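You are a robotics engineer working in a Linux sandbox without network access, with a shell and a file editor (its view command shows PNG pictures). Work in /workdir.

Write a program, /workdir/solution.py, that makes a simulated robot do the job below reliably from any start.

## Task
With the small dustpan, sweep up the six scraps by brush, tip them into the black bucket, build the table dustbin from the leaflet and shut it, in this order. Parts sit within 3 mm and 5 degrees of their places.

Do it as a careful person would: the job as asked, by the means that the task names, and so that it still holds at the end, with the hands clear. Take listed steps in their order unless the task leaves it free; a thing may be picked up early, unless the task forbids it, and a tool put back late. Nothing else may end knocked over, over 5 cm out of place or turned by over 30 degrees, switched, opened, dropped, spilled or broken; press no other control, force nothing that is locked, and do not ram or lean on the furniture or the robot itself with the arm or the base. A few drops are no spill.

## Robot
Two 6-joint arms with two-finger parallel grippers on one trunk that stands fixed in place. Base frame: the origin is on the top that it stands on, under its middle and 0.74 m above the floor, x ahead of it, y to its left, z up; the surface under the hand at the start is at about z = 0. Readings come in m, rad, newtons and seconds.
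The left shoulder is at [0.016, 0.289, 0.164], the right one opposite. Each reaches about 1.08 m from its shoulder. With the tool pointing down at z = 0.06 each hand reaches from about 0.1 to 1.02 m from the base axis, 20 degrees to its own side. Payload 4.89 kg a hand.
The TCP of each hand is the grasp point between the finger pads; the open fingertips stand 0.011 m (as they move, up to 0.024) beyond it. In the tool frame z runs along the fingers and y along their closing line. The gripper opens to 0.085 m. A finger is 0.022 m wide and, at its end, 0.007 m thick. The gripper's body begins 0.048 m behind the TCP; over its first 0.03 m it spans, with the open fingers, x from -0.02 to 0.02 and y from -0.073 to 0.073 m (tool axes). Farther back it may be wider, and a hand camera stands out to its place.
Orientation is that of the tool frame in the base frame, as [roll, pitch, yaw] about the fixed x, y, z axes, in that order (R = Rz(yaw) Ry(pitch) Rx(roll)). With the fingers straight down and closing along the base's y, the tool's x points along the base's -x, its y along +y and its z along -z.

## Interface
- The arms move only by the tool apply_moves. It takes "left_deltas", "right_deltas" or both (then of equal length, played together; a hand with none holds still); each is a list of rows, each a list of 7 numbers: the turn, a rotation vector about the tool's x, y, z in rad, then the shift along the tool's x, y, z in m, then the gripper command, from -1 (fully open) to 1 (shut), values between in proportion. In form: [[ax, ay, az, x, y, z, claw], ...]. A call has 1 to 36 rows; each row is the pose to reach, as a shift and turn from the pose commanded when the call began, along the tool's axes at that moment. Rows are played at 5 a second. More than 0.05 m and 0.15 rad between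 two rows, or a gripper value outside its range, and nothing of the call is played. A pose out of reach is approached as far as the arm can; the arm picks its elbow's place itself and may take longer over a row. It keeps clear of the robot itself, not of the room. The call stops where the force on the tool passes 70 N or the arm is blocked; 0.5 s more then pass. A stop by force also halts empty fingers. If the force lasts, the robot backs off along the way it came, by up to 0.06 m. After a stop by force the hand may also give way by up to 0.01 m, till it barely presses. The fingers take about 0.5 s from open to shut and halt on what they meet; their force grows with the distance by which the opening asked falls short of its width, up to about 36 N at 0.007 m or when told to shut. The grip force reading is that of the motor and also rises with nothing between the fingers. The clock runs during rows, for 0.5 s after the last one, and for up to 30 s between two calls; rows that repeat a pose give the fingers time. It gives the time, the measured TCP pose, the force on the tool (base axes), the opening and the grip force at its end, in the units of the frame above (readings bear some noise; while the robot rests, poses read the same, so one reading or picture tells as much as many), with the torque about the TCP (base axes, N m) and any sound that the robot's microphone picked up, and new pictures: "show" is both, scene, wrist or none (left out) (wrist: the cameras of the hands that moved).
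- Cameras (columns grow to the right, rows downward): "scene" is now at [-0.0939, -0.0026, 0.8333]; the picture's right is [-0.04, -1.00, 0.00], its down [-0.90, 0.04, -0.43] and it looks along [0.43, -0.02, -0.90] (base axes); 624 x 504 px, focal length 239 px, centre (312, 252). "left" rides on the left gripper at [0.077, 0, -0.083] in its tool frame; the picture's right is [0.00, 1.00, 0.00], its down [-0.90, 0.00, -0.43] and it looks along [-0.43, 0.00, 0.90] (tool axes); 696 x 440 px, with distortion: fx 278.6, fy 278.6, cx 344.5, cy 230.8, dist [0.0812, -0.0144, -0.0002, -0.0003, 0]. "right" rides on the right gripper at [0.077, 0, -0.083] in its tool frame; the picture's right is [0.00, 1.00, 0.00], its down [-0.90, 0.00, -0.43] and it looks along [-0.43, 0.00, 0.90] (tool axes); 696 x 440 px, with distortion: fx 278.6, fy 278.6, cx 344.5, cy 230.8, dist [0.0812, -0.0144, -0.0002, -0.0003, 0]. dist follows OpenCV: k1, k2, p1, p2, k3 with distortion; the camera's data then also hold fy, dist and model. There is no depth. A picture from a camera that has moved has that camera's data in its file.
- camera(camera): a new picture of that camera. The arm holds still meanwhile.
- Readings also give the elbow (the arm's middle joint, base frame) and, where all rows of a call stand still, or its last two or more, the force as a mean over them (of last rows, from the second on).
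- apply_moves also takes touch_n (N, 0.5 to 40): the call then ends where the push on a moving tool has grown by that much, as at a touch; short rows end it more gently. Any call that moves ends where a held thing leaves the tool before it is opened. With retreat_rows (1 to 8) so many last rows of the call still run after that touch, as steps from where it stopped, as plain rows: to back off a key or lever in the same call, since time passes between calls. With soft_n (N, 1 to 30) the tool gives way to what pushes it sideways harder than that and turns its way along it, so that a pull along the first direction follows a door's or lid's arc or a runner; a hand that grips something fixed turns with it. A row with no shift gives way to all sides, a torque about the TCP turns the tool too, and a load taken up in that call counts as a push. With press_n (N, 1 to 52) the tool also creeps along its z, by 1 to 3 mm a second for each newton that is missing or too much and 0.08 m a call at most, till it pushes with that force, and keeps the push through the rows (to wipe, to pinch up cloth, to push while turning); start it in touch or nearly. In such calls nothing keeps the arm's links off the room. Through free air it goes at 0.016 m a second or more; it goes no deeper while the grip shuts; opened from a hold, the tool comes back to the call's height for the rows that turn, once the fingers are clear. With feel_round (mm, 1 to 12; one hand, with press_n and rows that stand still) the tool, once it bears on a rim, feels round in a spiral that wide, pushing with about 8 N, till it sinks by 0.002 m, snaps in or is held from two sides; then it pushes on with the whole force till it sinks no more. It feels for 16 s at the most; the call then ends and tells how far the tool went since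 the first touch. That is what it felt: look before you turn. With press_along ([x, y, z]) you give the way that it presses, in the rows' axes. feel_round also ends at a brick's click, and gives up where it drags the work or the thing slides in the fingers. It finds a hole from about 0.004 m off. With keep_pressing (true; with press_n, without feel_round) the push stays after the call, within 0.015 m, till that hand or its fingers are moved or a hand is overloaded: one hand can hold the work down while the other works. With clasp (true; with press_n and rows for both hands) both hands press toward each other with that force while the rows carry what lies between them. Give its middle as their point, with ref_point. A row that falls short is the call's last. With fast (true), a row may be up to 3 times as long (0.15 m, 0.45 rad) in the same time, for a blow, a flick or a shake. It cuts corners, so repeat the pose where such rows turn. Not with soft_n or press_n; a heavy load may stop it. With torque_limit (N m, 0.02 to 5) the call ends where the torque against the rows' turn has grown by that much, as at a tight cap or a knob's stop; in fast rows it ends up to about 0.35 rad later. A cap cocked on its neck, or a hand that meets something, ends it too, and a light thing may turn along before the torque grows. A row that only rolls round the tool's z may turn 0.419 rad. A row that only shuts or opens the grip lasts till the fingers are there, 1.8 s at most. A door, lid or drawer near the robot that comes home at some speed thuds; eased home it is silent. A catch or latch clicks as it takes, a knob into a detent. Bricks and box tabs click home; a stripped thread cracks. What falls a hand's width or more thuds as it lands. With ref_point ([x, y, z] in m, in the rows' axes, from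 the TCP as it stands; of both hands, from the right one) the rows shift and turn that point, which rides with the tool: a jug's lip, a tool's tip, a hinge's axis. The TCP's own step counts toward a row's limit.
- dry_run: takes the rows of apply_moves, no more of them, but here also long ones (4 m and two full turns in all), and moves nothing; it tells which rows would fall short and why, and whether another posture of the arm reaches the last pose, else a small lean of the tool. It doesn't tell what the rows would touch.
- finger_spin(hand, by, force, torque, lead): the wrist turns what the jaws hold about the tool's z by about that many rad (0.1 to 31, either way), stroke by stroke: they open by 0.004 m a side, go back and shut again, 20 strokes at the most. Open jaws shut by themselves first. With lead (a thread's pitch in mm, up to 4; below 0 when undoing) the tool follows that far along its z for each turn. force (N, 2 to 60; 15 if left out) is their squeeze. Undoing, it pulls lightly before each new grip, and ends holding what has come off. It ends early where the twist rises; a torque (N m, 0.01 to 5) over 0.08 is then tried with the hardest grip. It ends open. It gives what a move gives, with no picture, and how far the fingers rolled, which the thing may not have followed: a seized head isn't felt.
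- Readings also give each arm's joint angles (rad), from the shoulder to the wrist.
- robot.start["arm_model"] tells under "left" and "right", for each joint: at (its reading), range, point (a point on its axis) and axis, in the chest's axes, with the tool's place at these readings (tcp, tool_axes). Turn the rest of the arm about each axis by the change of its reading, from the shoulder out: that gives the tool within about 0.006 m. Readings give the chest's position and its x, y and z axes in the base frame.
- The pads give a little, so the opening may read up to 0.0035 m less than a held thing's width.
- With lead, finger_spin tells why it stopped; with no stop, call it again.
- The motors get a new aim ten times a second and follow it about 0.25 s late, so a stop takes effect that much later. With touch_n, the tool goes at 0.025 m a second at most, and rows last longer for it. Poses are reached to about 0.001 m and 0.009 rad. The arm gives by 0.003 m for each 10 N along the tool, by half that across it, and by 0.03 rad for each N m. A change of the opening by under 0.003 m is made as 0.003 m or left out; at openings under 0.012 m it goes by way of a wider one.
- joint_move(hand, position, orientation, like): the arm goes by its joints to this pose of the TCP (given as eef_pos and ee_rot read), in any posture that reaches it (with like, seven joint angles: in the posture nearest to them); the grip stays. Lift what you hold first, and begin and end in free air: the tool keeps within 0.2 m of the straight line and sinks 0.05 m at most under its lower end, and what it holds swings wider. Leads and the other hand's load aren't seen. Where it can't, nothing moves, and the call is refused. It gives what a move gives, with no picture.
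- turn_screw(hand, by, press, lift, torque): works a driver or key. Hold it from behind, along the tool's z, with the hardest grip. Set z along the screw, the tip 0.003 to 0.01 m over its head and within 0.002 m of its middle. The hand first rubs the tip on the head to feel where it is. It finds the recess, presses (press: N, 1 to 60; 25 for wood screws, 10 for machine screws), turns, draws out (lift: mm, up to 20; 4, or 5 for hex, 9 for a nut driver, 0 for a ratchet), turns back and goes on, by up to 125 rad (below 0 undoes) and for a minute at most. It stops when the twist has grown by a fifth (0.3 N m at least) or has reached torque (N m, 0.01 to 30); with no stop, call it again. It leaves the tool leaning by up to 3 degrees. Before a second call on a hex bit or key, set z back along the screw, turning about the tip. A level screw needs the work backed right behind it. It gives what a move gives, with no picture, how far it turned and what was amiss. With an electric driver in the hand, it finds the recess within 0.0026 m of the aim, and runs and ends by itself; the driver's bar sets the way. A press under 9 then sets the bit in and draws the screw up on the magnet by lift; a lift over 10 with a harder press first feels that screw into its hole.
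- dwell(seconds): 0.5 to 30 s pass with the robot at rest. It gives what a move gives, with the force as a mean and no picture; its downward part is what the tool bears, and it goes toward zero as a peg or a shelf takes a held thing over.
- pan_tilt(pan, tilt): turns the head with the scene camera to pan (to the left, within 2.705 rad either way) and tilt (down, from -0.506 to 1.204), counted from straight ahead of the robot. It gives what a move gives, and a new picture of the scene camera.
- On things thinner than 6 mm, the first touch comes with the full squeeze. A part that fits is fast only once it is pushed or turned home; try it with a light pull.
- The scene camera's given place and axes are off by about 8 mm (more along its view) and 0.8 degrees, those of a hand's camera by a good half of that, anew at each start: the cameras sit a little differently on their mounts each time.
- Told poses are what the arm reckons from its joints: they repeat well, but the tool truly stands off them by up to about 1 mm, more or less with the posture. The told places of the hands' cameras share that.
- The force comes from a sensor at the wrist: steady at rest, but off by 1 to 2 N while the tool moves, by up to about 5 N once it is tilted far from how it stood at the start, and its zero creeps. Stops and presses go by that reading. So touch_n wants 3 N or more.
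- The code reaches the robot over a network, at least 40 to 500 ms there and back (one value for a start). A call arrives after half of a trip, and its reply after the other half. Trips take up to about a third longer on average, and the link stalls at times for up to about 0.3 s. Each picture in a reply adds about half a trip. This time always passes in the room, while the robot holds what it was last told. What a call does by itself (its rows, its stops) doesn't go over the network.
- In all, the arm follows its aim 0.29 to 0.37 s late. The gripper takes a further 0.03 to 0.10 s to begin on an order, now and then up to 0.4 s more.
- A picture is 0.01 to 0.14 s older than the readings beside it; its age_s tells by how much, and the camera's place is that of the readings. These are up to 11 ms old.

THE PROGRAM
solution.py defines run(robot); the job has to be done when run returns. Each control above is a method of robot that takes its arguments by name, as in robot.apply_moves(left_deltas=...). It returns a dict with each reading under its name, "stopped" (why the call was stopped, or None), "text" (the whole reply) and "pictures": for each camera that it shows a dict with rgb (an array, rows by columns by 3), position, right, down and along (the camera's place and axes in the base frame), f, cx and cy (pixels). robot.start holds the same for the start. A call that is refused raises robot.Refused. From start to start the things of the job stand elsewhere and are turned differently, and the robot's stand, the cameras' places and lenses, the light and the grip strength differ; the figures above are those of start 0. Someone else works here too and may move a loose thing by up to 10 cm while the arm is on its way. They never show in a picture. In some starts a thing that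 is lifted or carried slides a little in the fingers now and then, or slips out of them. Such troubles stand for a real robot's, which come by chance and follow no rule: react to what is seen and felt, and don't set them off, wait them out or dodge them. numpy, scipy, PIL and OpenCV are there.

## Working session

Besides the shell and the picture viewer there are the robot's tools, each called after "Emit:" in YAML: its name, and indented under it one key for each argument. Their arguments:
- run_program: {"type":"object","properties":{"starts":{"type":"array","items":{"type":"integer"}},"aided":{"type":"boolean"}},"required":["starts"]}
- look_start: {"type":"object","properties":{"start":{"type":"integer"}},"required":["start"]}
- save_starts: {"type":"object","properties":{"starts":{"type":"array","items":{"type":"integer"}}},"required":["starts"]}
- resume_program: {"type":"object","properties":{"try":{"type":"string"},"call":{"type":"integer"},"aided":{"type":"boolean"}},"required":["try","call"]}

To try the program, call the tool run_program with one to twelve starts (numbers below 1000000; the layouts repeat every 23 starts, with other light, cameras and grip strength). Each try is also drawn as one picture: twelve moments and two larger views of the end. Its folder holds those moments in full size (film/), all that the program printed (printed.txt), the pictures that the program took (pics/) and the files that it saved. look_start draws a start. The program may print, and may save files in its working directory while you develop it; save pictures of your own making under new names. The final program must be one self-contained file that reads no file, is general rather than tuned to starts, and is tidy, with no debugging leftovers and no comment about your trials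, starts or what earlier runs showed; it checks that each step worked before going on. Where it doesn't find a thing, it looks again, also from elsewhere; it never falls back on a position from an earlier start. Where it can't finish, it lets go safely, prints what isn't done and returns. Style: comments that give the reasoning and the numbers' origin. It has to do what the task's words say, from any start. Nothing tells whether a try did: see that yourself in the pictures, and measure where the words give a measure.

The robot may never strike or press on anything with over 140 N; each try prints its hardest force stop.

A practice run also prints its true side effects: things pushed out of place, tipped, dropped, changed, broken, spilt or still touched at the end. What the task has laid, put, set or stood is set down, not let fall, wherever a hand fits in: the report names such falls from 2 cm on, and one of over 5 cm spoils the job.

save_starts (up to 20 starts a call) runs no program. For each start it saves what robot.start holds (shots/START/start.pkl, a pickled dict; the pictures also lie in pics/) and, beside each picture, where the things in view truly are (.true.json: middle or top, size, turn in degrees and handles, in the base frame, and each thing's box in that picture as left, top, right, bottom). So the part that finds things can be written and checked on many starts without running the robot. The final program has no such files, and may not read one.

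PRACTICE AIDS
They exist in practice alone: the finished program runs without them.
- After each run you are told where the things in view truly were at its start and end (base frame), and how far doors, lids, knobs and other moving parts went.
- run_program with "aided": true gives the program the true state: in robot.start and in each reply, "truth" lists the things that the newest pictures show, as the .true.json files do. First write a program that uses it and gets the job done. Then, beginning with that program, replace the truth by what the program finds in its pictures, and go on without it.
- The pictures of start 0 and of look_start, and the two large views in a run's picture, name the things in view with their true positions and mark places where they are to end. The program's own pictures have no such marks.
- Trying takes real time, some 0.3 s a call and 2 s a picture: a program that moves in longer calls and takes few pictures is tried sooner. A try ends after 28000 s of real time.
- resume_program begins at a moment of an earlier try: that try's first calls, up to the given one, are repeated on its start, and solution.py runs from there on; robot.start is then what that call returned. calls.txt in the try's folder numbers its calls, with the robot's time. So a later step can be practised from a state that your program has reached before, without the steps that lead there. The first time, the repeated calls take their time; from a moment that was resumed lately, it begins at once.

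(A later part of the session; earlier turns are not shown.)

```bash
cd /workdir; cat src/70_sweep.py src/41_parts.py
```

```text
# ---------------------------------------------------------------------------------------
# Sweeping. The pan stands on the table before the scraps. Strokes are given in the pan's
# frame, as rows of x, y and heading of the brush; heading 0 leads straight into the pan.
# ---------------------------------------------------------------------------------------

SCRAPS, SCRAP_RADIUS = 6, 0.009
BRISTLES = np.array([0.0385, 0.014])      # half their width and depth
MOUTH, DEEPEST = -0.045, 0.042            # where the brush runs straight from, and where it stops


def strokes_from(starts, headings):
    """Strokes that curve from these starts to the pan's mouth and then run straight in."""
    mouth, t = np.array([0, MOUTH]), np.linspace(0, 1, 40)[:, None, None]
    starts = np.minimum(starts, (np.inf, MOUTH - 0.015))
    handle = 0.4 * norm(mouth - starts)[:, None]
    second, third = starts + handle * np.column_stack([-np.sin(headings), np.cos(headings)]), mouth - handle * (0, 1)
    curve = (1 - t) ** 3 * starts + 3 * t * (1 - t) ** 2 * second + 3 * t * t * (1 - t) * third + t ** 3 * mouth
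    places = np.concatenate([curve, np.linspace(mouth, (0, DEEPEST), 19)[1:, None] + 0 * starts])
    way = np.gradient(places, axis=0)
    return np.dstack([places, np.arctan2(-way[..., 0], way[..., 1])]).transpose(1, 0, 2)


def bearing_of(scraps):
    """The heading that pushes scraps toward the pan's mouth."""
    return np.arctan2(scraps[:, 0], np.maximum(-scraps[:, 1], 0.02))


def strokes_for(scraps, turned=1.0, back=0.04, aside=0.0):
    """A stroke for each scrap, which begins so far behind it."""
    headings = bearing_of(scraps) * turned
    sine, cosine = np.sin(headings), np.cos(headings)
    return strokes_from(scraps + np.column_stack([back * sine + aside * cosine, aside * sine - back * cosine]), headings)


def brush_poses(pan, stroke):
    """The bristles skim the table, and rise with the 3 mm of the pan's ramp."""
    return np.array([pan @ flat(x, y, heading, np.interp(y, (-0.017, 0.005), (0.0005, 0.004))) for x, y, heading in stroke])


def beside_brush(spots, rows):
    """Where spots (stroke, spot, xy) lie across and along the brush, and those two directions."""
    side = np.column_stack([np.cos(rows[:, 2]), np.sin(rows[:, 2])])[:, None]
    ahead = side[..., ::-1] * (-1, 1)
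    return dot(spots - rows[:, None, :2], side), dot(spots - rows[:, None, :2], ahead), side, ahead


def brushed(spots, strokes):
    """Where scraps (stroke, scrap, xy) end up, if they are discs that the brush and each other push."""
    for rows in strokes.transpose(1, 0, 2):
        across, along, side, ahead = beside_brush(spots, rows)
        forward, sideways = BRISTLES[1] + SCRAP_RADIUS - along, BRISTLES[0] + SCRAP_RADIUS - np.abs(across)
        met = (forward > 0) & (along > -BRISTLES[1]) & (sideways > 0)
        glancing = sideways < 0.8 * SCRAP_RADIUS
        spots = spots + (met * ~glancing * forward)[..., None] * ahead + (met * glancing * sideways * np.sign(across))[..., None] * side
        between = spots[:, :, None] - spots[:, None]
        spots = spots + (between * (np.maximum(2 * SCRAP_RADIUS / (norm(between) + 1e-6) - 1, 0) / 2)[..., None]).sum(2)
    return spots


def work_left(spots):
    """About how many more strokes' worth each scrap is. One that is wider of the middle than
    0.046 m at the lip fouls the pan's wall, and one beside the pan is lost for this round."""
    x, y = np.abs(spots[..., 0]), spots[..., 1]
    wide = np.maximum(x - 0.025 - 0.6 * np.maximum(-0.03 - y, 0), 0)
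    return np.where((y > 0.03) & (x < 0.046), 0, 1 + 30 * np.minimum(wide, 0.05) + 2 * ((y > -0.012) & (x > 0.046)))


class Sweeper(Handler):
    """Sweeps the scraps into the pan and tips them into the bucket."""

    def __init__(self, robot):
        super().__init__(robot)
        self.tips_due = 0      # how often the pan is still to be tipped, unless it is seen to be empty

    def scraps(self):
        return [thing for thing in self.things if thing.name == "scrap"]

    def litter(self, views, middle, size, least):
        return Chart(views, middle, size, 0.002).litter(self.table, self.in_sight(*self.scraps()), least)

    def look_for_scraps(self, spot, count, pan=None):
        """Looks closely at the table round a spot, and notes the scraps that lie there now, and
        where the pan stands, which a stroke may have shoved."""
        views = self.look_at(spot, 0.27, count, (15, 30, 45))
        if not views:
            return
        if pan and not self.follow_up(pan, views, ON_TABLE, least=FOUND):
            self.lose(pan)
        # A thing that has been moved, even by a little, would pass for scraps.
        found = np.reshape(self.litter(views, spot[:2], 0.4, 0.6), (-1, 3))
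        for thing in self.others(pan, *self.scraps(), *self.load.values()):
            if thing.loose and distance_to([thing], found, 0.04).min(initial=1) < 0.025 and not self.follow_up(thing, views, ON_TABLE):
                self.lose(thing)
        self.catch_up()
        found = [place for place in self.litter(views, spot[:2], 0.4, 0.6) if norm(place - spot) < 0.17]
        self.things = self.others(*[scrap for scrap in self.scraps() if norm(scrap.pose[:3, 3] - spot) < 0.17])
        self.things += [Thing("scrap", SCRAP, shift(*place)) for place in found]

    def find_scraps(self, views):
        """Whatever looks like a scrap in pictures of the whole table gets a closer look."""
        self.things = self.others(*self.scraps())
        self.catch_up()
        suspects = np.array(self.litter(views, self.table.pose[:2, 3], (0.78, 1.28), 0.55)).reshape(-1, 3)
        for _ in range(6):
            if len(suspects) and len(self.scraps()) < SCRAPS:
                spot = suspects[norm(suspects - suspects[0]) < 0.14].mean(0)
                self.look_for_scraps(spot, 3)
                suspects = suspects[norm(suspects - spot) > 0.14]

    def pan_places(self, heap):
        """Where the pan could stand for a heap of scraps: a cost, its pose, poses that the brush
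        would pass through and the loose things that are in the way of either."""
        pan, brush = self.named("pan"), self.named("brush")
        things = self.others(pan, brush, *self.scraps())
        for heading, gap, aside in itertools.product(np.arange(0, 360, 15) * DEG, (0.05, 0.07), (0, -0.02, 0.02)):
            spots = apply(turn(z=-heading), heap)
            pose = turn(z=heading) @ shift((spots[:, 0].min() + spots[:, 0].max()) / 2 + aside, spots[:, 1].max() + gap)
            spots, under = apply(inverse(pose), heap)[:, :2], apply(pose, PAN.skin)
            on_table = (np.abs(apply(inverse(self.table.pose), under)[:, :2]) < (0.39, 0.64)).all()
            if not on_table or distance_to([brush] + self.scraps(), under, 0.02).min() < 0.008 or from_feet(under).min() < 0.015:
                continue
            # Beside the robot's feet a scrap has to be taken with the end of the brush.
            keys = []
            for spot in spots:
                options = [brush_poses(pose, strokes_for(spot[None], aside=off)[0, :40:13]) for off in (0, -0.022, 0.022)]
                keys += [poses for poses in options if from_feet(carried(poses, BRUSH.skin[::3])).min() > 0.008][:1]
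            if keys:
                cost = 0.5 * work_left(spots).sum() + np.abs(bearing_of(spots)).max() + 3 * (len(spots) - len(keys))
                # A stroke may shove the pan by 0.07 m, and should not take it toward the robot then.
                cost += 8 * max(0.12 - apply(pose, (0, 0.07, 0))[0], 0)
                cost += 0.5 * (self.tips_due and abs(wrap(heading - yaw_of(pan.pose))) < 0.5)
                keys = np.concatenate(keys + [brush_poses(pose, [(0, DEEPEST, 0)])])
                swept = np.concatenate([under, carried(keys, BRUSH.skin[::3]).reshape(-1, 3)])
                met = [thing for thing in things if distance_to([thing], swept, 0.02).min() < 0.008]
                if all(thing.loose for thing in met):
                    yield cost + sum(0.4 + 8 * thing.shape.radius for thing in met), pose, keys, met

    def plan_sweep(self, heap):
        """The best of the pan's places at which the hands can work: its pose, the brush's tracks
        and the things to be cleared away. None, if there is none."""
        pan, brush = self.named("pan"), self.named("brush")
        least, best = np.inf, None
        for cost, pose, keys, met in sorted(self.pan_places(heap), key=lambda place: place[0]):
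            tracks = [Track(np.array([shift(z=0.04) @ keys[0], *keys]) @ turn(z=flip), False, 0) for flip in FLIPS]
            for thing, use, moved in ((pan, [lowering(pose)], []), (brush, tracks, [(pan, pose)])):
                with self.supposing(moved, met + self.scraps()):
                    cost += self.effort(thing, use) if cost < least else 0
            if cost < least:
                least, best = cost, (pose, tracks, met)
        return best

    def tipping(self, bucket):
        """The tracks that tip the pan over a long wall of a bucket at this pose. The lip, 110 mm
        wide, stays 7 mm over the mouth of 112 by 92 mm, and a little short of its middle."""
        return [Track([bucket @ flat(0, 0, flip, 0.121 + height) @ shift(y=0.01) @ turn(x=angle * DEG) for angle, height in
                       ((-8, 0.035), (0, 0.004), (15, 0), (30, 0), (45, 0), (60, 0), (72, 0))], False, 0) for flip in FLIPS]

    def ready_bucket(self):
        """Moves the bucket if the pan cannot be tipped into it where it stands."""
        pan, bucket = self.named("pan"), self.named("bucket")

        def effort(pose):
            with self.supposing([(bucket, pose)], self.scraps()):
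                tracks = [track for track in self.tipping(pose)
                          if distance_to(self.others(pan, bucket), carried(np.array(track.poses), PAN.skin), 0.03).min() > 0.01]
                return self.effort(pan, tracks) if tracks else np.inf

        if effort(bucket.pose) > DETOUR + 1:
            places = sorted(((effort(pose), pose) for pose in self.free_places(bucket, near=np.array([0.35, 0.1, 0]), count=6)),
                            key=lambda place: place[0])
            if np.isinf(places[0][0]):
                raise NoWay("there is no place for the bucket at which the pan could be tipped")
            self.bring(bucket, [lowering(pose, cost=cost) for cost, pose in places[:8] if np.isfinite(cost)])

    def stroke(self, hand, flip):
        """Makes the stroke that promises to leave the least work. Returns whether there was one."""
        pan, brush = self.named("pan"), self.load[hand]
        spots = apply(inverse(pan.pose), [scrap.pose[:3, 3] for scrap in self.scraps()])[:, :2]
        near = spots[(norm(spots) < 0.3) & (spots[:, 1] < 0.01)]
        if not len(near):
            return False
        count = 500
        strokes = strokes_for(near[RANDOM.integers(len(near), size=count)], *RANDOM.uniform((0, 0.032, -0.028), (1.8, 0.06, 0.028), (count, 3)).T)
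        # The brush must come down beside the scraps, for it flicks away one that it lands on.
        across, along = beside_brush(spots[None], strokes[:, 0])[:2]
        strokes = strokes[outside(np.abs(across) - BRISTLES[0], np.abs(along) - BRISTLES[1]).min(1) > SCRAP_RADIUS + 0.007]
        # The scraps' places are known to some 3 mm, so each stroke is tried on several guesses.
        left = np.mean([work_left(brushed(spots + RANDOM.normal(0, 0.003, spots.shape) + 0 * strokes[:, :1, :2], strokes)).sum(1)
                        for _ in range(4)], 0)
        cost = left + 0.25 * np.abs(np.diff(strokes[..., 2])).sum(1)
        things, load = self.others(brush, *self.scraps()), self.load_points(hand)
        for i in [i for i in np.argsort(cost) if left[i] < work_left(spots).sum() - 0.3][:80]:
            tools = brush_poses(pan.pose, strokes[i]) @ turn(z=flip) @ inverse(self.hold[hand])
            before = np.concatenate([[shift(z=0.035) @ tools[0]], tools[:40:3]])
            if (self.slack(hand, tools[::3], self.gap(hand), things, WORK).min() > 0
                    and distance_to(things, carried(before, load), 0.02).min() > 0.005 and from_feet(carried(before, load)).min() > 0.005):
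                try:
                    self.travel(hand, before[0], then=tools[::8])
                except NoWay:
                    continue
                self.check_load(hand, self.look(hand))
                tools = brush_poses(pan.pose, strokes[i]) @ turn(z=flip) @ inverse(self.hold[hand])
                # Bristles that are a few mm too high wedge a scrap against the lip, so the table is felt for.
                self.glide(hand, shift(z=0.006) @ tools[0], 0.2)
                if self.feel(hand, shift(z=-0.005) @ tools[0], MM, 3):
                    tools = shift(z=self.pose(hand)[2, 3] + 0.0005 - tools[0][2, 3]) @ tools
                self.glide(hand, tools[0], 0.2)
                self.follow(hand, tools[1:40], 0.2)
                # A slow push jams scraps against the lip; a brisk one, at 30 mm a row, takes them over it.
                self.tips_due = 2
                self.play(hand, [*tools[45::6], tools[-1]])
                # Backing off first frees the bristles, so that they lift no scrap.
                self.glide(hand, pan.pose @ shift(0, -0.012, 0.002) @ inverse(pan.pose) @ tools[-1], 0.15)
                self.glide(hand, shift(z=0.06) @ self.pose(hand), 0.3)
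                return True
        return False

    def brush_in(self, tracks, whim):
        """Strokes and looks in turn, for as long as that gets scraps into the pan."""
        pan, brush = self.named("pan"), self.named("brush")
        way = self.take(brush, tracks, whim)
        flip = math.pi * (way.track is tracks[1])
        for _ in range(10):
            before = pan.pose.copy()
            self.look_for_scraps(apply(pan.pose, (0, -0.08, 0)), 3, pan)
            # A scrap that has jammed against the lip, and shoved the pan, would do so again from the same side.
            if not self.scraps() or apart(before, pan.pose)[0] > 0.025 or not self.stroke(way.hand, flip):
                break
        self.stow(brush)

    def tip(self, whim):
        pan, bucket = self.named("pan"), self.named("bucket")
        self.stand_up(bucket)
        self.ready_bucket()
        way = self.take(pan, self.tipping(bucket.pose), whim)
        hand, poses = way.hand, np.array(way.track.poses)
        self.travel(hand, poses[0] @ inverse(self.hold[hand]), then=poses @ inverse(self.hold[hand]))
        view, before = self.look(hand), bucket.pose.copy()
        self.check_load(hand, view)
        # Where the pan hides the bucket, the other hand has to look.
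        if not (self.follow_up(bucket, [view], ON_TABLE)
                or self.follow_up(bucket, self.look_at(bucket.middle(), 0.3, 2, (50, 65)), ON_TABLE)):
            self.lose(bucket)
            raise Trouble("the bucket is not where it was")
        tools = bucket.pose @ inverse(before) @ poses @ inverse(self.hold[hand])
        self.travel(hand, tools[0], then=tools)
        # A shake along the pan's floor loosens what still clings.
        shake = shift(*0.008 * poses[-1][:3, 1]) @ tools[-1]
        self.follow(hand, lines(tools), 0.35)
        self.play(hand, [shake, tools[-1]] * 3 + [tools[-1]] * 2)
        self.follow(hand, lines(tools[::-1]), 0.7)
        self.tips_due -= 1
        self.stow(pan)
        if self.pan_is_empty():
            self.tips_due = 0
        else:
            print("Something seems to have stayed in the pan.")

    def pan_is_empty(self):
        """Scraps show as fine detail on the pan's floor, where glare and shade are smooth: 0.05 to 0.1
        in every picture, against 0.03 at most. The print on the floor is left out."""
        self.catch_up()
        pan, (x, y), details = self.named("pan"), np.mgrid[-46:47, 25:94], []
        views = self.look_at(apply(pan.pose, (0, 0.06, 0)), 0.24, 3, (10, 25))
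        self.follow_up(pan, views, ON_TABLE)
        floor = apply(pan.pose, np.dstack([x, y, np.full_like(x, 4)]) * MM)
        for view in views:
            shown = ~hidden(floor.reshape(-1, 3), view.camera[:3, 3], [pan] + view.fingers).reshape(x.shape)
            shown = ndimage.binary_erosion(shown, iterations=3, border_value=1) & ((np.abs(x) > 25) | (np.abs(y - 72) > 9))
            brightness = sample(view.tones, view.pixels(floor))[..., 0]
            details.append(ndimage.gaussian_filter(np.abs(brightness - ndimage.gaussian_filter(brightness, 1.5)) * shown, 4).max())
        return min(details, default=0) < 0.04

    def set_up(self, _):
        """Clears the way to a heap of scraps and sets the pan before it. Returns the brush's tracks."""
        pan, brush = self.named("pan"), self.named("brush")
        self.catch_up()
        spots = np.array([scrap.pose[:3, 3] for scrap in self.scraps()])
        together = norm(spots[:, None] - spots) < 0.16
        plan = next(filter(None, map(self.plan_sweep, [spots[together[together.sum(1).argmax()]], *spots[:, None]])), None)
        if not plan:
            raise NoWay("there is no place from which to sweep the scraps up")
        pose, tracks, blockers = plan
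        self.reserved["sweeping"] = [pan.twin(pose)] + [brush.twin(key) for key in tracks[0].poses]
        for thing in blockers:
            self.put_aside(thing)
        self.bring(pan, [lowering(pose)])
        return tracks

    def survey(self):
        self.find_scraps(super().survey())

    def sweep(self):
        """The pan goes from heap to heap, and is tipped only when the whole table is seen to be clean."""
        if not self.scraps():
            self.find_scraps(self.scan())
        if not self.scraps() and not self.homes:
            raise Stuck("no scraps are to be seen")
        for _ in range(10):
            if self.scraps():
                self.persist(functools.partial(self.brush_in, self.persist(self.set_up)))
                del self.reserved["sweeping"]
            elif self.tips_due:
                self.persist(self.tip)
            else:
                return self.toppled.clear()
            if not self.scraps():
                self.find_scraps(self.scan())
        raise Stuck(f"{len(self.scraps())} scraps are still on the table")


# The parts, measured in close pictures. Each has its origin in the middle of its foot.
POCKET = 38.25      # from the plinth's middle to that of a roll's pocket, in mm
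PLINTH = Shape([Prism(130, 110, 0, 12, corner=22), Prism(120, 100, 12, 22, corner=17, wall=4, taper=-1),
                Prism(112, 80, 12, 20.5, role="recess"), Prism(30, 30, 12, 20.5, corner=15, role="recess"),
                Prism(49, 80, 12, 20.5, role="plain")]
               + [prism for side in (-1, 1) for prism in (
                   Prism(27.5, 62, 12, 20.5, x=side * POCKET, role="recess"),
                   Prism(112, 9, 12, 20.5, y=side * 35.5, role="plain"), Prism(4, 80, 12, 20.5, x=side * 54, role="plain"))])
LYING = shift(z=0.0127) @ turn(x=math.pi / 2)
ROLL = Shape([Prism(25.6, 25.6, -half, half, corner=12.8, frame=LYING) for half in (30, 12.1)], step=0.002)     # with its band
POD = Shape([Prism(28, 28, 0.5, 23.4, corner=14, taper=0.5)], step=0.002)
SHELL = Shape([Prism(130, 110, 0, 138, corner=22, wall=3), Prism(137, 117, 124, 128, corner=25, wall=4),
               Prism(126, 106, 30, 34, corner=20, wall=12)], step=0.006)
BUCKET = Shape([Prism(118, 98, 0, 114, corner=17, wall=3, taper=5), Prism(106, 86, 0, 3, corner=10, role="plain"),
                Prism(104, 84, 0, 3, corner=9, role="recess")], step=0.006)
HOOP = Shape([Prism(128.5, 108.5, 0, 12, corner=22, wall=4.2)])
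# The collar's hinge is on its +y side. The tenons are named after the clips that go on them,
# as the leaflet's view from the front has them; a clip's +x points away from the bin.
TENONS = {"hook": flat(-0.084, 0, math.pi), "comb": flat(0.084, 0, 0), "label": flat(0, -0.076, -math.pi / 2)}
COLLAR = Shape([Prism(138, 118, 0, 26, corner=25, wall=3), Prism(134, 114, 26, 30, corner=23, wall=13, taper=-2)]
               + [Prism(26, 35, 2, 5, x=-4, frame=frame) for frame in TENONS.values()]
               + [Prism(3.5, 16, 5, 20.5, taper=-1, frame=frame) for frame in TENONS.values()]
               + [Prism(12, 8, 30, 36, x=x, y=54, role="plain") for x in (-36, 36)])
HINGE = shift(0, 0.054, 0.032)
LID_OPEN = 95.5 * DEG
LID = Shape([Prism(124, 101, -2, 1, y=-52.5, corner=18), Prism(36, 18, -2, 1, y=-112)], step=0.006)
CLIP = [Prism(14, 30, 0, 22), Prism(8.5, 20, -1, 0, frame=turn(x=math.pi), role="recess")]     # with its slot
COMB = Shape(CLIP + [Prism(15, 2.8, 13.5, 21.5, x=14.5, y=y) for y in np.linspace(-13.5, 13.5, 6)], step=0.002)
HOOK = Shape(CLIP + [Prism(17, 5, 13.5, 17, x=15.5, y=y) for y in (-11, 11)]
             + [Prism(4, 5, 17, 24, x=22, y=y) for y in (-11, 11)], step=0.002)
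LABEL = Shape(CLIP + [Prism(2.6, 42, 2, 22, x=8.3)], [[(-7, -15, 16.5), (-7, 15, 16.5)]], step=0.002)
# The dustpan's origin is the middle of its lip, and its handle points along +y.
SLOPE = shift(0, 0.055, 0.034) @ turn(x=math.atan2(28, 52))
PAN = Shape([Prism(110, 81, 0, 3, y=60.5, role="plain"), Prism(110, 3, 0, 40, y=99.5, role="plain"),
             Prism(110, 20, -0.5, 0, y=10.5, frame=turn(x=0.14), role="plain"), Prism(17.5, 68, 25.5, 38, y=135, corner=2)]
            + [prism for x in (-53.5, 53.5) for prism in (
                Prism(3, 46, 0, 35, x=x, y=78, role="plain"), Prism(3, 27, 0, 20, x=x, y=42, role="plain"),
                Prism(3, 57, -6, 0, x=x, y=-28.5, frame=SLOPE, role="plain"))],
            mirrored([(0, 0, 0), (55, 0, 0), (55, 101, 0), (0, 101, 0)])
            + mirrored([(55, 3, 6), (55, 55, 34), (55, 101, 40), (0, 101, 40)])
            + mirrored([(52, 3, 6), (52, 55, 34), (52, 98, 40), (0, 98, 40)])
            + mirrored([(0, 20, 3), (52, 20, 3), (52, 98, 3), (0, 98, 3)])
            + mirrored([(55, 101, 0), (55, 101, 40)]))
BRUSH = Shape([Prism(84, 33.5, 31, 51.5, corner=4), Prism(77, 28, 0, 31, taper=1)], step=0.003)
SCRAP = Shape([Prism(22, 22, 0, 13, corner=11)])
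# The table has walls 15 mm behind its far and left edges; the arms keep off as if they stood at the edges.
TABLE, WALLS = (Shape([Prism(800, 1300, -20, 0, role="recess"), Prism(200, 1600, 0, 1000, x=500 + behind, role="plain"),
                       Prism(1200, 200, 0, 1000, y=750 + behind, role="plain")], step=0.012) for behind in (15, 0))
# The leaflet stands like a tent, with its printed side toward -x.
LEAFLET = Shape([Prism(20, 420, -280, 0, x=side * -10, frame=shift(z=0.265) @ turn(y=-side * 0.345), role="plain")
                 for side in (-1, 1)] + [Prism(204, 440, -3, -2, role="plain")],
                [[(-96, -210, 0), (-96, 210, 0), (0, 210, 265), (0, -210, 265), (-96, -210, 0)]], step=0.008)


def gripper_shape(gap):
    """What the hand's own camera sees of the fingers: the pads and the links behind them."""
    tip, face = tip_reach(gap) / MM, gap / 2 / MM
    return Shape([Prism(wide, deep, tip - back, tip - front, y=side * (face + off + deep / 2), role="plain")
                  for side in (-1, 1) for wide, deep, back, front, off in
                  ((23, 8.5, 39, -0.5, -0.3), (18, 12, 45, 4, 4), (30, 22, 70, 30, 3), (42, 50, 100, 42, 6))])
```

```bash
cd /workdir; cat src/54_search.py src/56_grasps.py
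```

```text
# ---------------------------------------------------------------------------------------
# Searching. Pictures from several places are laid over each other in a level plane: what
# really lies at that height coincides, and all else blurs.
# ---------------------------------------------------------------------------------------

class Chart:
    """A part of the table (middle, size and cell in m) as these views show it."""

    def __init__(self, views, middle, size, cell):
        counts = [fft.next_fast_len(math.ceil(length / cell)) for length in np.broadcast_to(size, 2)]
        axes = [centre + (np.arange(count) - count // 2) * cell for centre, count in zip(middle, counts)]
        self.views, self.cell = views, cell
        self.grid = np.stack(np.meshgrid(*axes, [0.0], indexing="ij"), -1)[:, :, 0].astype("f4")
        self.spectra = {}

    def layers(self, height, bare=False):
        """For each view: the view, its tones in the plane at this height, and where they count."""
        for view in self.views:
            pixels = view.pixels(self.grid + height * UP)
            valid = view.inside(pixels) & (sample(view.bare if bare else view.free * view.unclaimed, pixels, cv2.INTER_NEAREST) > 0)
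            if valid.any():
                yield view, sample(view.tones, pixels), valid

    def spectrum(self, height):
        """The Fourier transform of the edges at this height. An edge is a complex number with
        twice its angle, so that its two sides add up while clutter cancels."""
        if height not in self.spectra:
            total, count = np.zeros(self.grid.shape[:2], "c8"), 1.0
            for _, tones, valid in self.layers(height):
                gx, gy = (cv2.Sobel(tones, -1, *order, scale=1 / 8) for order in ((0, 1), (1, 0)))
                xx, xy, yy = dot(gx, gx), dot(gx, gy), dot(gy, gy)
                total += valid * (yy - xx - 2j * xy) / (xx + yy + (1.3 * FAINT_EDGE) ** 2)
                count = count + valid
            self.spectra[height] = fft.fft2(ndimage.gaussian_filter(total / count, 0.7).astype("c8"))
        return self.spectra[height]

    def places(self, shape, rest, yaws, count):
        """The likeliest places, as (score, pose), of a shape that lies in this rest."""
        thing = Thing("", shape, rest)
        points, tangents = apply(rest, shape.points), shape.tangents @ rest[:3, :3].T
        eyes = [(x * shape.radius, y * shape.radius, 0.45) for x, y in ((-1.5, 0), (1.5, 0), (0, -1.5), (0, 1.5))]
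        weight = sum(1.0 - hidden(points, np.array(eye), [thing]) for eye in eyes)
        weight *= (np.abs(tangents[:, 2]) < 0.3) & (np.abs(shape.normals @ rest[2, :3]) < 0.08)
        level = np.rint(points[:, 2] / (2 * self.cell)).astype(int)
        levels = sorted(set(level), key=lambda k: -weight[level == k].sum())[:7 if tilt_of(rest) else 3]
        weight /= weight[np.isin(level, levels)].sum()
        best, best_yaw = np.full(self.grid.shape[:2], -1.0, "f4"), np.zeros(self.grid.shape[:2])
        for yaw in yaws:
            cells = np.rint(apply(turn(z=yaw), points)[:, :2] / self.cell).astype(int) % best.shape
            edge = weight * np.exp(2j * (np.arctan2(tangents[:, 1], tangents[:, 0]) + yaw))
            product = 0
            for k in levels:
                stamp = np.zeros(best.shape, "c8")
                np.add.at(stamp, tuple(cells[level == k].T), edge[level == k])
                height = round(np.average(points[level == k, 2], weights=weight[level == k] + 1e-9), 3)
                product = product + self.spectrum(height) * fft.fft2(stamp).conj()
            score = fft.ifft2(product).real
            best_yaw[score > best] = yaw
            best = np.maximum(best, score)
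        return [(best[cell], flat(*self.grid[cell][:2], best_yaw[cell]) @ rest)
                for cell in peaks(best, min(shape.radius / 2, 0.03) / self.cell)[:count]]

    def spots(self, tint, height):
        """Where patches of this tint lie at this height, the clearest first."""
        total, seen = np.zeros(self.grid.shape[:2], "f4"), 1.0
        for view, tones, valid in self.layers(height, bare=True):
            total += valid * likeness(tones[..., 1:] - view.table_tint, tint)
            seen = seen + valid
        score = ndimage.gaussian_filter(total / seen, 0.006 / self.cell)
        return [self.grid[cell] + height * UP for cell in peaks(score, 0.02 / self.cell)[:8] if score[cell] > 0.08]

    def ring(self):
        """The pose of the hoop, however it has come to rest: poses drawn at random are bred until
        they lie on green in all views."""
        maps = [ndimage.distance_transform_edt(view.bare * likeness(view.tones[..., 1:] - view.table_tint, GREEN) < 0.5).astype("f4")
                for view in self.views]
        points, count = RANDOM.permutation(HOOP.skin)[:40] - HOOP.middle, 3000
        poses = np.tile(np.eye(4), (count, 1, 1))
        poses[:, :3, 3] = RANDOM.uniform(self.grid[0, 0], self.grid[-1, -1] + 0.17 * UP, (count, 3))
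        poses[:, :3, :3] = Rotation.from_euler("xyz", RANDOM.normal(0, (0.6, 0.6, 3), (count, 3))).as_matrix()
        for reach in np.geomspace(0.04, 0.002, 30):
            poses[:, 2, 3] -= np.minimum(carried(poses, points)[..., 2].min(1), 0)
            misfit = sum(np.minimum(sample(away, view.pixels(carried(poses, points))), 3 + 700 * reach).mean(1)
                         for view, away in zip(self.views, maps))
            best = poses[np.argsort(misfit)[:count // 10]]
            steps = np.tile(np.eye(4), (count - len(best), 1, 1))
            steps[:, :3, 3] = RANDOM.normal(0, reach / 2, (len(steps), 3))
            steps[:, :3, :3] = Rotation.from_rotvec(RANDOM.normal(0, reach / 2 / HOOP.radius, (len(steps), 3))).as_matrix()
            poses = np.concatenate([best, np.tile(best, (9, 1, 1)) @ steps])
        # It is the same either way up.
        return best[0] @ turn(x=math.pi * (best[0][2, 2] < 0)) @ shift(*-HOOP.middle)

    def oddness(self, things, height, where):
        """How much each cell differs in tint or grain from the surface round it (0 to 1; shade
        changes neither). Only cells in "where" count."""
        points, scores = self.grid[::2, ::2].reshape(-1, 3), [np.full(where.shape, np.nan)]

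        def mean(values, weight, sigma):
            weight = weight.astype("f4")[..., None]
            total = cv2.GaussianBlur(np.dstack([values * weight, weight]), (0, 0), sigma / self.cell)
            return total[..., :-1] / (total[..., -1:] + 1e-6)

        for view, tones, valid in self.layers(height, bare=True):
            shown = (valid & where)[::2, ::2].ravel()
            shown[shown] = ~hidden(points[shown] + (height - 0.002) * UP, view.camera[:3, 3], things)
            shown = cv2.erode(shown.reshape(where[::2, ::2].shape).astype("u1"), np.ones((3, 3)))
            valid = cv2.resize(shown, where.shape[::-1], interpolation=cv2.INTER_NEAREST) > 0
            plain = valid
            for _ in range(3):
                stain = norm(mean(tones[..., 1:] - mean(tones[..., 1:], plain, 0.018), valid, 0.002))
                plain = valid * np.where(stain < 0.04, 1, 0.01)
            grain = np.abs(mean(tones[..., :1] - mean(tones[..., :1], valid, 0.004), valid, 0.001))[..., 0]
            score = mean(np.minimum(stain / 0.12 + grain / 0.3, 1)[..., None], valid, 0.002)[..., 0]
            scores.append(np.where(valid, score, np.nan))
        count = np.isfinite(scores).sum(0)
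        median = np.take_along_axis(np.sort(scores, 0), np.maximum(count - 1, 0)[None] // 2, 0)[0]
        return np.where(count > 1, median, 0)      # one view alone is misled by whatever stands in front

    def footprints(self, things, spare):
        """The cells that lie under these things, or less than "spare" from that."""
        covered = np.zeros(self.grid.shape[:2], "u1")
        for thing in things:
            for outline in thing.shape.footprints:
                cells = (apply(thing.pose, outline) - self.grid[0, 0])[:, 1::-1] / self.cell
                cv2.fillConvexPoly(covered, cv2.convexHull(np.rint(cells).astype("i4")), 1)
        return ndimage.distance_transform_edt(covered == 0) * self.cell <= spare if covered.any() else covered > 0

    def litter(self, table, things, least):
        """Where scraps lie on the table, the clearest first, down to the least clearness given."""
        where = (np.abs(apply(inverse(table.pose), self.grid)[..., :2]) < (0.38, 0.63)).all(-1)
        where &= ~self.footprints([thing for thing in things if thing.lowest() < 0.02], 0.003)
        where &= from_feet(self.grid) > 0.02      # the shade round them
        # A scrap is some 18 mm across: this blur leaves it at about 0.8, and a stray edge at 0.3.
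        score = ndimage.gaussian_filter(self.oddness(things, 0.006, where), 0.004 / self.cell)
        return [self.grid[cell].astype(float) for cell in peaks(score, 0.008 / self.cell) if score[cell] > least]


GREY, GREEN = np.array([(-0.07, -0.2), (-0.45, -0.11)])      # tints, counted from that of the table


def likeness(tints, tint):
    """How well tints agree with one, from 0 to 1. Glare pales a colour but keeps its hue, so
    mainly the direction away from grey is judged."""
    hue = (tint - GREY) / norm(tint - GREY)
    along, off = (tints - GREY) @ hue, (tints - GREY) @ [hue[1], -hue[0]]
    return np.clip(along / norm(tint - GREY) * 4 - 2, 0, 1) * (np.abs(off) < 0.2 * along)


def peaks(score, spacing):
    """The cells that are highest within this many cells, the highest first."""
    cells = np.argwhere((score == ndimage.maximum_filter(score, 2 * int(spacing) + 1)) & (score > 0))
    return sorted(map(tuple, cells), key=lambda cell: -score[cell])


def resting(shape, attitude):
    """The pose in which a shape lies on the table in this attitude, with its middle over the origin."""
    lowest = apply(attitude, shape.skin)[:, 2].min() if tilt_of(attitude) > 0 else 0
    return shift(*-apply(attitude, shape.middle)[:2], -lowest) @ attitude


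def clip_attitudes(shape):
    """A clip can lie on either side, or on any long face of the hull round its profile."""
    corners = cv2.convexHull(np.concatenate([shape.skin, shape.points])[:, ::2].astype("f4") / MM)[:, 0]
    corners = cv2.approxPolyDP(corners, 1.0, True)[:, 0]
    faces = [b - a for a, b in zip(corners, np.roll(corners, -1, 0)) if norm(b - a) > 9]
    return [turn(y=math.atan2(z, x)) for x, z in faces] + [turn(x=side * math.pi / 2) for side in (-1, 1)]


class Kind:
    """How to find a kind of thing: the turn about its z after which it looks the same, its attitudes
    on the table and those into which it may topple, and for the small ones the tint."""

    def __init__(self, shape, period, attitudes=(np.eye(4),), sides=(), tint=None):
        self.shape, self.period, self.tint = shape, period * DEG, tint
        self.rests = [resting(shape, attitude) for attitude in attitudes]
        # A large thing that has fallen may be propped up on another, which is 10 to 50 mm high.
        props = [turn(**{axis: angle * DEG}) for axis in "xy" for angle in (-24, -12, 12, 24) if tint is None]
        self.falls = [resting(shape, prop @ attitude) for attitude in (*attitudes, *sides) for prop in (np.eye(4), *props)]
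        self.stands = self.rests if tint is None else self.falls      # in which it may be set down


SIDES = (turn(x=math.pi / 2), turn(y=math.pi / 2))
# In the order in which they are looked for: the plainest first, which then claim their places.
KINDS = {"shell": Kind(SHELL, 180, sides=SIDES), "bucket": Kind(BUCKET, 180, sides=SIDES), "hoop": Kind(HOOP, 180),
         "plinth": Kind(PLINTH, 180), "collar": Kind(COLLAR, 360), "pan": Kind(PAN, 360), "brush": Kind(BRUSH, 180),
         "roll": Kind(ROLL, 180, sides=SIDES[:1], tint=GREEN), "pod": Kind(POD, 5, sides=(SIDES[0], DOWN), tint=(0.09, 0.64)),
         "comb": Kind(COMB, 360, clip_attitudes(COMB), tint=(0.43, 0.72)),
         "hook": Kind(HOOK, 360, clip_attitudes(HOOK), tint=(-0.53, -0.77)),
         "label": Kind(LABEL, 360, clip_attitudes(LABEL), tint=(0.8, 0.4))}


def best_views(views, point, count=6):
    """The nearest views that show a point."""
    showing = [view for view in views if view.inside(view.pixels(point), 15)
               and view.free[tuple(view.pixels(point).astype(int)[::-1])]]
    return sorted(showing, key=lambda view: norm(view.camera[:3, 3] - point))[:count]


def likely_poses(thing, chart, others, fallen=False):
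    """Poses that a thing might have, the likeliest first."""
    # The half-built bin is known by the last of its large parts.
    mark = [part for part in thing.group() if part is thing or part.name in ("shell", "collar")][-1]
    kind, seat, found = KINDS[mark.name], inverse(thing.pose) @ mark.pose, []
    rests, period = (kind.falls, 2 * math.pi) if fallen else (kind.rests, kind.period)
    # What has fallen may lie on the bin.
    rivals = [other for other in others if other.loose or other.name == "roll" or not fallen]

    def vacant(point):
        return from_feet(point) > 0 and all(
            norm(other.middle()[:2] - point[:2]) > min(0.4 * other.shape.radius, 0.035) for other in rivals)

    if fallen and thing.name == "hoop":
        return [pose @ turn(z=yaw) for pose in (chart.ring(), chart.ring()) for yaw in (0, math.pi / 2)]
    if kind.tint is not None:
        for height in (0.02, 0.16) if fallen else (0.02,):
            for spot in list(filter(vacant, chart.spots(kind.tint, height)))[:1]:
                for rest, yaw in itertools.product(rests, np.arange(0, period - 1e-6, 30 * DEG)):
                    thing.put(flat(*spot[:2], yaw, fallen * (height + 0.02)) @ rest)
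                    settle(thing, others)
                    share, _ = fit(thing, best_views(chart.views, spot, 4), others, (0.005, 0.005, 0.003 * fallen, 0, 0, 0.18), rounds=1)
                    found.append((share, thing.pose.copy()))
    else:
        # A shape that is nearly the same after half a turn is tried both ways.
        for rest, yaws in itertools.product(rests, np.arange(0, period - 1e-6, 5 * DEG).reshape(-1, 36)):
            places = chart.places(kind.shape, rest @ seat, yaws, 10)
            places = [(score, pose @ inverse(seat)) for score, pose in places if vacant(apply(pose, kind.shape.middle))]
            found += places[:1 if fallen else 4]
    return [pose for _, pose in sorted(found, key=lambda place: -place[0])]


def merit(share, count):
    """The share of edge points met counts for less if few of them show."""
    return share * count / (count + 20)


def locate_fallen(thing, chart, others, guesses):
    """Puts a thing where it suits the chart's views best, in any attitude in which it rests on
    something. Returns the share of its edges met there."""
    best, best_pose = 0.0, thing.pose.copy()
    doubt, middle = np.repeat([0.005, min(0.008 / thing.shape.radius, 0.25)], 3), shift(*thing.shape.middle)
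    # A fit may stop short of the truth, so the last ones begin at random round the best so far.
    for pose in guesses + likely_poses(thing, chart, others, fallen=True)[:20] + [None] * 16:
        thing.put(best_pose @ middle @ nudge(RANDOM.normal(0, doubt)) @ inverse(middle) if pose is None else pose)
        for _ in range(2):
            share = merit(*fit(thing, best_views(chart.views, thing.middle()), others, doubt))
        if share > best and abs(clearance(thing, others)) < 0.005:
            best, best_pose = share, thing.pose.copy()
    thing.put(best_pose)
    return best


def locate(thing, chart, others):
    """Puts a thing where on the table it suits the chart's views best. Returns the share of its edges met there."""
    before, fits = thing.pose.copy(), []
    for pose in likely_poses(thing, chart, others)[:12]:
        thing.put(pose)
        share = merit(*fit(thing, best_views(chart.views, thing.middle()), others, (0.004, 0.004, 0, 0, 0, 0.1)))
        fits.append((share, thing.pose.copy()))
    if not fits:
        return 0.0
    share, pose = max(fits, key=lambda entry: entry[0])
    if KINDS[thing.name].period == math.pi and all(part.name != "collar" for part in thing.group()):
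        pose = min((pose @ turn(z=flip) for flip in FLIPS), key=lambda flipped: apart(flipped, before)[1])
    # It may lean on something; that is believed only if it suits the pictures clearly better.
    thing.put(pose)
    leaning = merit(*fit(thing, best_views(chart.views, thing.middle()), others, (0.004, 0.004, 0.003, 0.06, 0.06, 0.05), rounds=4))
    if leaning < share + 0.08 or tilt_of(thing.pose @ inverse(pose)) < 3 * DEG:
        thing.put(pose)
        leaning = share
    return leaning


def vented(pose, views):
    """Above 0 if the pod's top is up at this pose, below 0 if its plain foot is. Along circles over the
    top's slits the brightness wavers by 0.1 or more, and on the foot by 0.01."""
    angles, radii = np.meshgrid(np.arange(0, 360, 5) * DEG, (0.007, 0.009))
    circles, total = apply(pose, np.dstack([radii * np.cos(angles), radii * np.sin(angles), np.full_like(radii, POD.high[2])])), 0.0
    for view in views:
        ray = view.camera[:3, 3] - circles[0, 0]
        if ray @ pose[:3, 2] > 0.25 * norm(ray):
            brightness = sample(view.tones, view.pixels(circles))[..., 0]
            total += min(np.std(brightness - ndimage.uniform_filter1d(brightness, 6, mode="wrap")), 0.1) - 0.035
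    return total


def same_place(name, a, b, distance, angle):
    """Whether two poses of a kind of thing are alike, its symmetry allowed for."""
    middle, period, between = KINDS[name].shape.middle, KINDS[name].period, inverse(a) @ b
    return (norm(apply(a, middle) - apply(b, middle)) < distance
            and max(tilt_of(between), abs(wrap(yaw_of(between), period))) < angle)


# ---------------------------------------------------------------------------------------
# Grasps.
# ---------------------------------------------------------------------------------------

# The tool's pose in the thing's frame, the width between the pads, the opening with which the
# hand comes, and a cost: 0 for a grasp as good as can be, about 1 for a poor one.
Grasp = collections.namedtuple("Grasp", "pose width opening cost")
LEANS = np.array([0, -15, 15, -30, 30, -45, 45]) * DEG


def pinches(place, heading, width, depths, leans=LEANS, cost=0.0, slant=0.0):
    """Grasps from above at a place (mm), closing along the y of a frame turned by the heading.
    The fingertips go beyond the place by one of the depths (mm, the best first), and the hand
    leans about its closing line. Slant is the lean of the pinched wall itself."""
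    frame = shift(*np.array(place) * MM) @ turn(z=heading) @ turn(x=slant) @ DOWN
    return [Grasp(frame @ turn(y=lean) @ turn(z=flip) @ shift(z=depth * MM - tip_reach(width * MM)), width * MM,
                  (width + 2 * play) * MM, cost + 0.15 * rank + 0.3 * (play < 5))
            for rank, depth in enumerate(depths) for lean in leans for flip in (0, math.pi) for play in (6, 3.5)]


def wall_pinches(wide, deep, top, width, depths, offsets=(0,), **more):
    """Pinches of each wall of a tube, whose walls' middles lie wide and deep apart. The thing's
    weight twists a pinch that is off the middle of a wall."""
    return [grasp for quarter in range(4) for offset in offsets
            for grasp in pinches(apply(turn(z=quarter * math.pi / 2), (offset, (deep, wide)[quarter % 2] / 2, top)),
                                 quarter * math.pi / 2, width, depths, cost=abs(offset) / 150 + 0.1 * (quarter % 2), **more)]


def all_round(middle, width, frame=np.eye(4), cost=0.0, depths=(7, 2, -3), offsets=(0, -4, 4)):
    """Pinches across the y of a frame, from every side: for small things, which may lie anyhow."""
    return [grasp._replace(pose=shift(*np.array(middle) * MM) @ frame @ turn(y=angle) @ grasp.pose)
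            for angle in np.arange(0, 360, 15) * DEG for offset in offsets
            for grasp in pinches((offset, 0, 0), 0, width, depths, leans=(0,), cost=cost + abs(offset) / 30)]


def fitting(grasps, *things):
    """The grasps in which the hand, open or shut, presses into the things with nothing but its pads' faces."""
    poses = np.array([grasp.pose for grasp in grasps])
    fine = np.ones(len(grasps), bool)
    for gaps, spare in (([grasp.opening for grasp in grasps], 1.5 * MM), ([grasp.width for grasp in grasps], -0.8 * MM)):
        for back in (0, 0.012, 0.03) if spare > 0 else (0,):
            room = distance_to(things, carried(poses @ shift(z=-back), hand_balls(gaps)), 0.05) - HAND[:, 5]
            fine &= room.min(1) > spare
    return list(itertools.compress(grasps, fine))


@functools.cache
def grasps_of(name):
    """The widths are those that the fingers read on the parts."""
    across_x, across_z = turn(z=math.pi / 2), turn(x=math.pi / 2)
    thing = Thing(name, KINDS[name].shape, np.eye(4))
    if name == "collar":      # by a wall and the ledge above it, beside the tenons
        return fitting(wall_pinches(123, 103, 30, 15, (20, 15), (-24, 24, -30, 30)), thing, open_lid())
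    if name in TENONS:
        # On the bin a finger has no room behind the label, whose plate is wider than its body.
        # The other two can be taken by their whole length.
        middle, width, frame, cost = {"label": ((7, 0, 12), 42, np.eye(4), 0), "hook": ((8.5, 0, 15), 31, across_x, 0.5),
                                      "comb": ((7.5, 0, 15), 29, across_x, 0.5)}[name]
        wide = all_round(middle, width, frame, cost, (7, 3) if name == "label" else (4, 0), (0,))
        thickness = 16.6 if name == "label" else 14
        return fitting(wide + all_round((0, 0, 11), 30) + all_round((thickness / 2 - 7, 0, 11), thickness, across_x, 0.4)
                       + all_round((0, 0, 11), 22, across_z, 0.2), thing)
    return fitting({
        # Between its pockets the plinth has a block, which is over its middle.
        "plinth": lambda: pinches((0, 0, 20.5), math.pi / 2, 49, (6.5, 4.5), LEANS[:5]),
        # In its pocket a roll stands out by little more than half, so it is best held by its ends.
        "roll": lambda: (all_round((0, 0, 12.5), 60, depths=(1, -2), offsets=(0,))
                         + all_round((0, 0, 12.5), 25, across_x, 0.5, depths=(5,), offsets=(0,))),
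        "pod": lambda: [grasp for heading in np.arange(0, 180, 20) * DEG
                        for grasp in all_round((0, 0, 14), 28, turn(z=heading), depths=(2,), offsets=(0,))],
        # The shell's pinch takes in its flange; in the shell the bucket stands out by only 10 mm.
        "shell": lambda: wall_pinches(130.5, 110.5, 138, 6.5, (25,)),
        "bucket": lambda: wall_pinches(115, 95, 114, 3, (18, 8, 6), slant=-math.atan2(5, 114)),
        # The hoop droops out of a pinch that takes in less than two thirds of its height.
        "hoop": lambda: wall_pinches(124.3, 104.3, 12, 4.2, (8,), (0, -20, 20), leans=LEANS[:5]),
        # Where the pan's handle is out of reach, a wall will do; the fingers stay above the scraps.
        "pan": lambda: ([grasp for y in (120, 135) for grasp in pinches((0, y, 32), math.pi / 2, 17.5, (12,), cost=(y - 120) / 100)]
                        + [grasp for x in (-53.5, 53.5) for grasp in pinches((x, 66, 35), math.pi / 2, 3, (17,), cost=3)]),
        "brush": lambda: pinches((0, 0, 42), 0, 33.5, (10, 6)),
    }[name](), thing)


def open_lid():
    return Thing("lid", LID, HINGE @ turn(x=-LID_OPEN))
```

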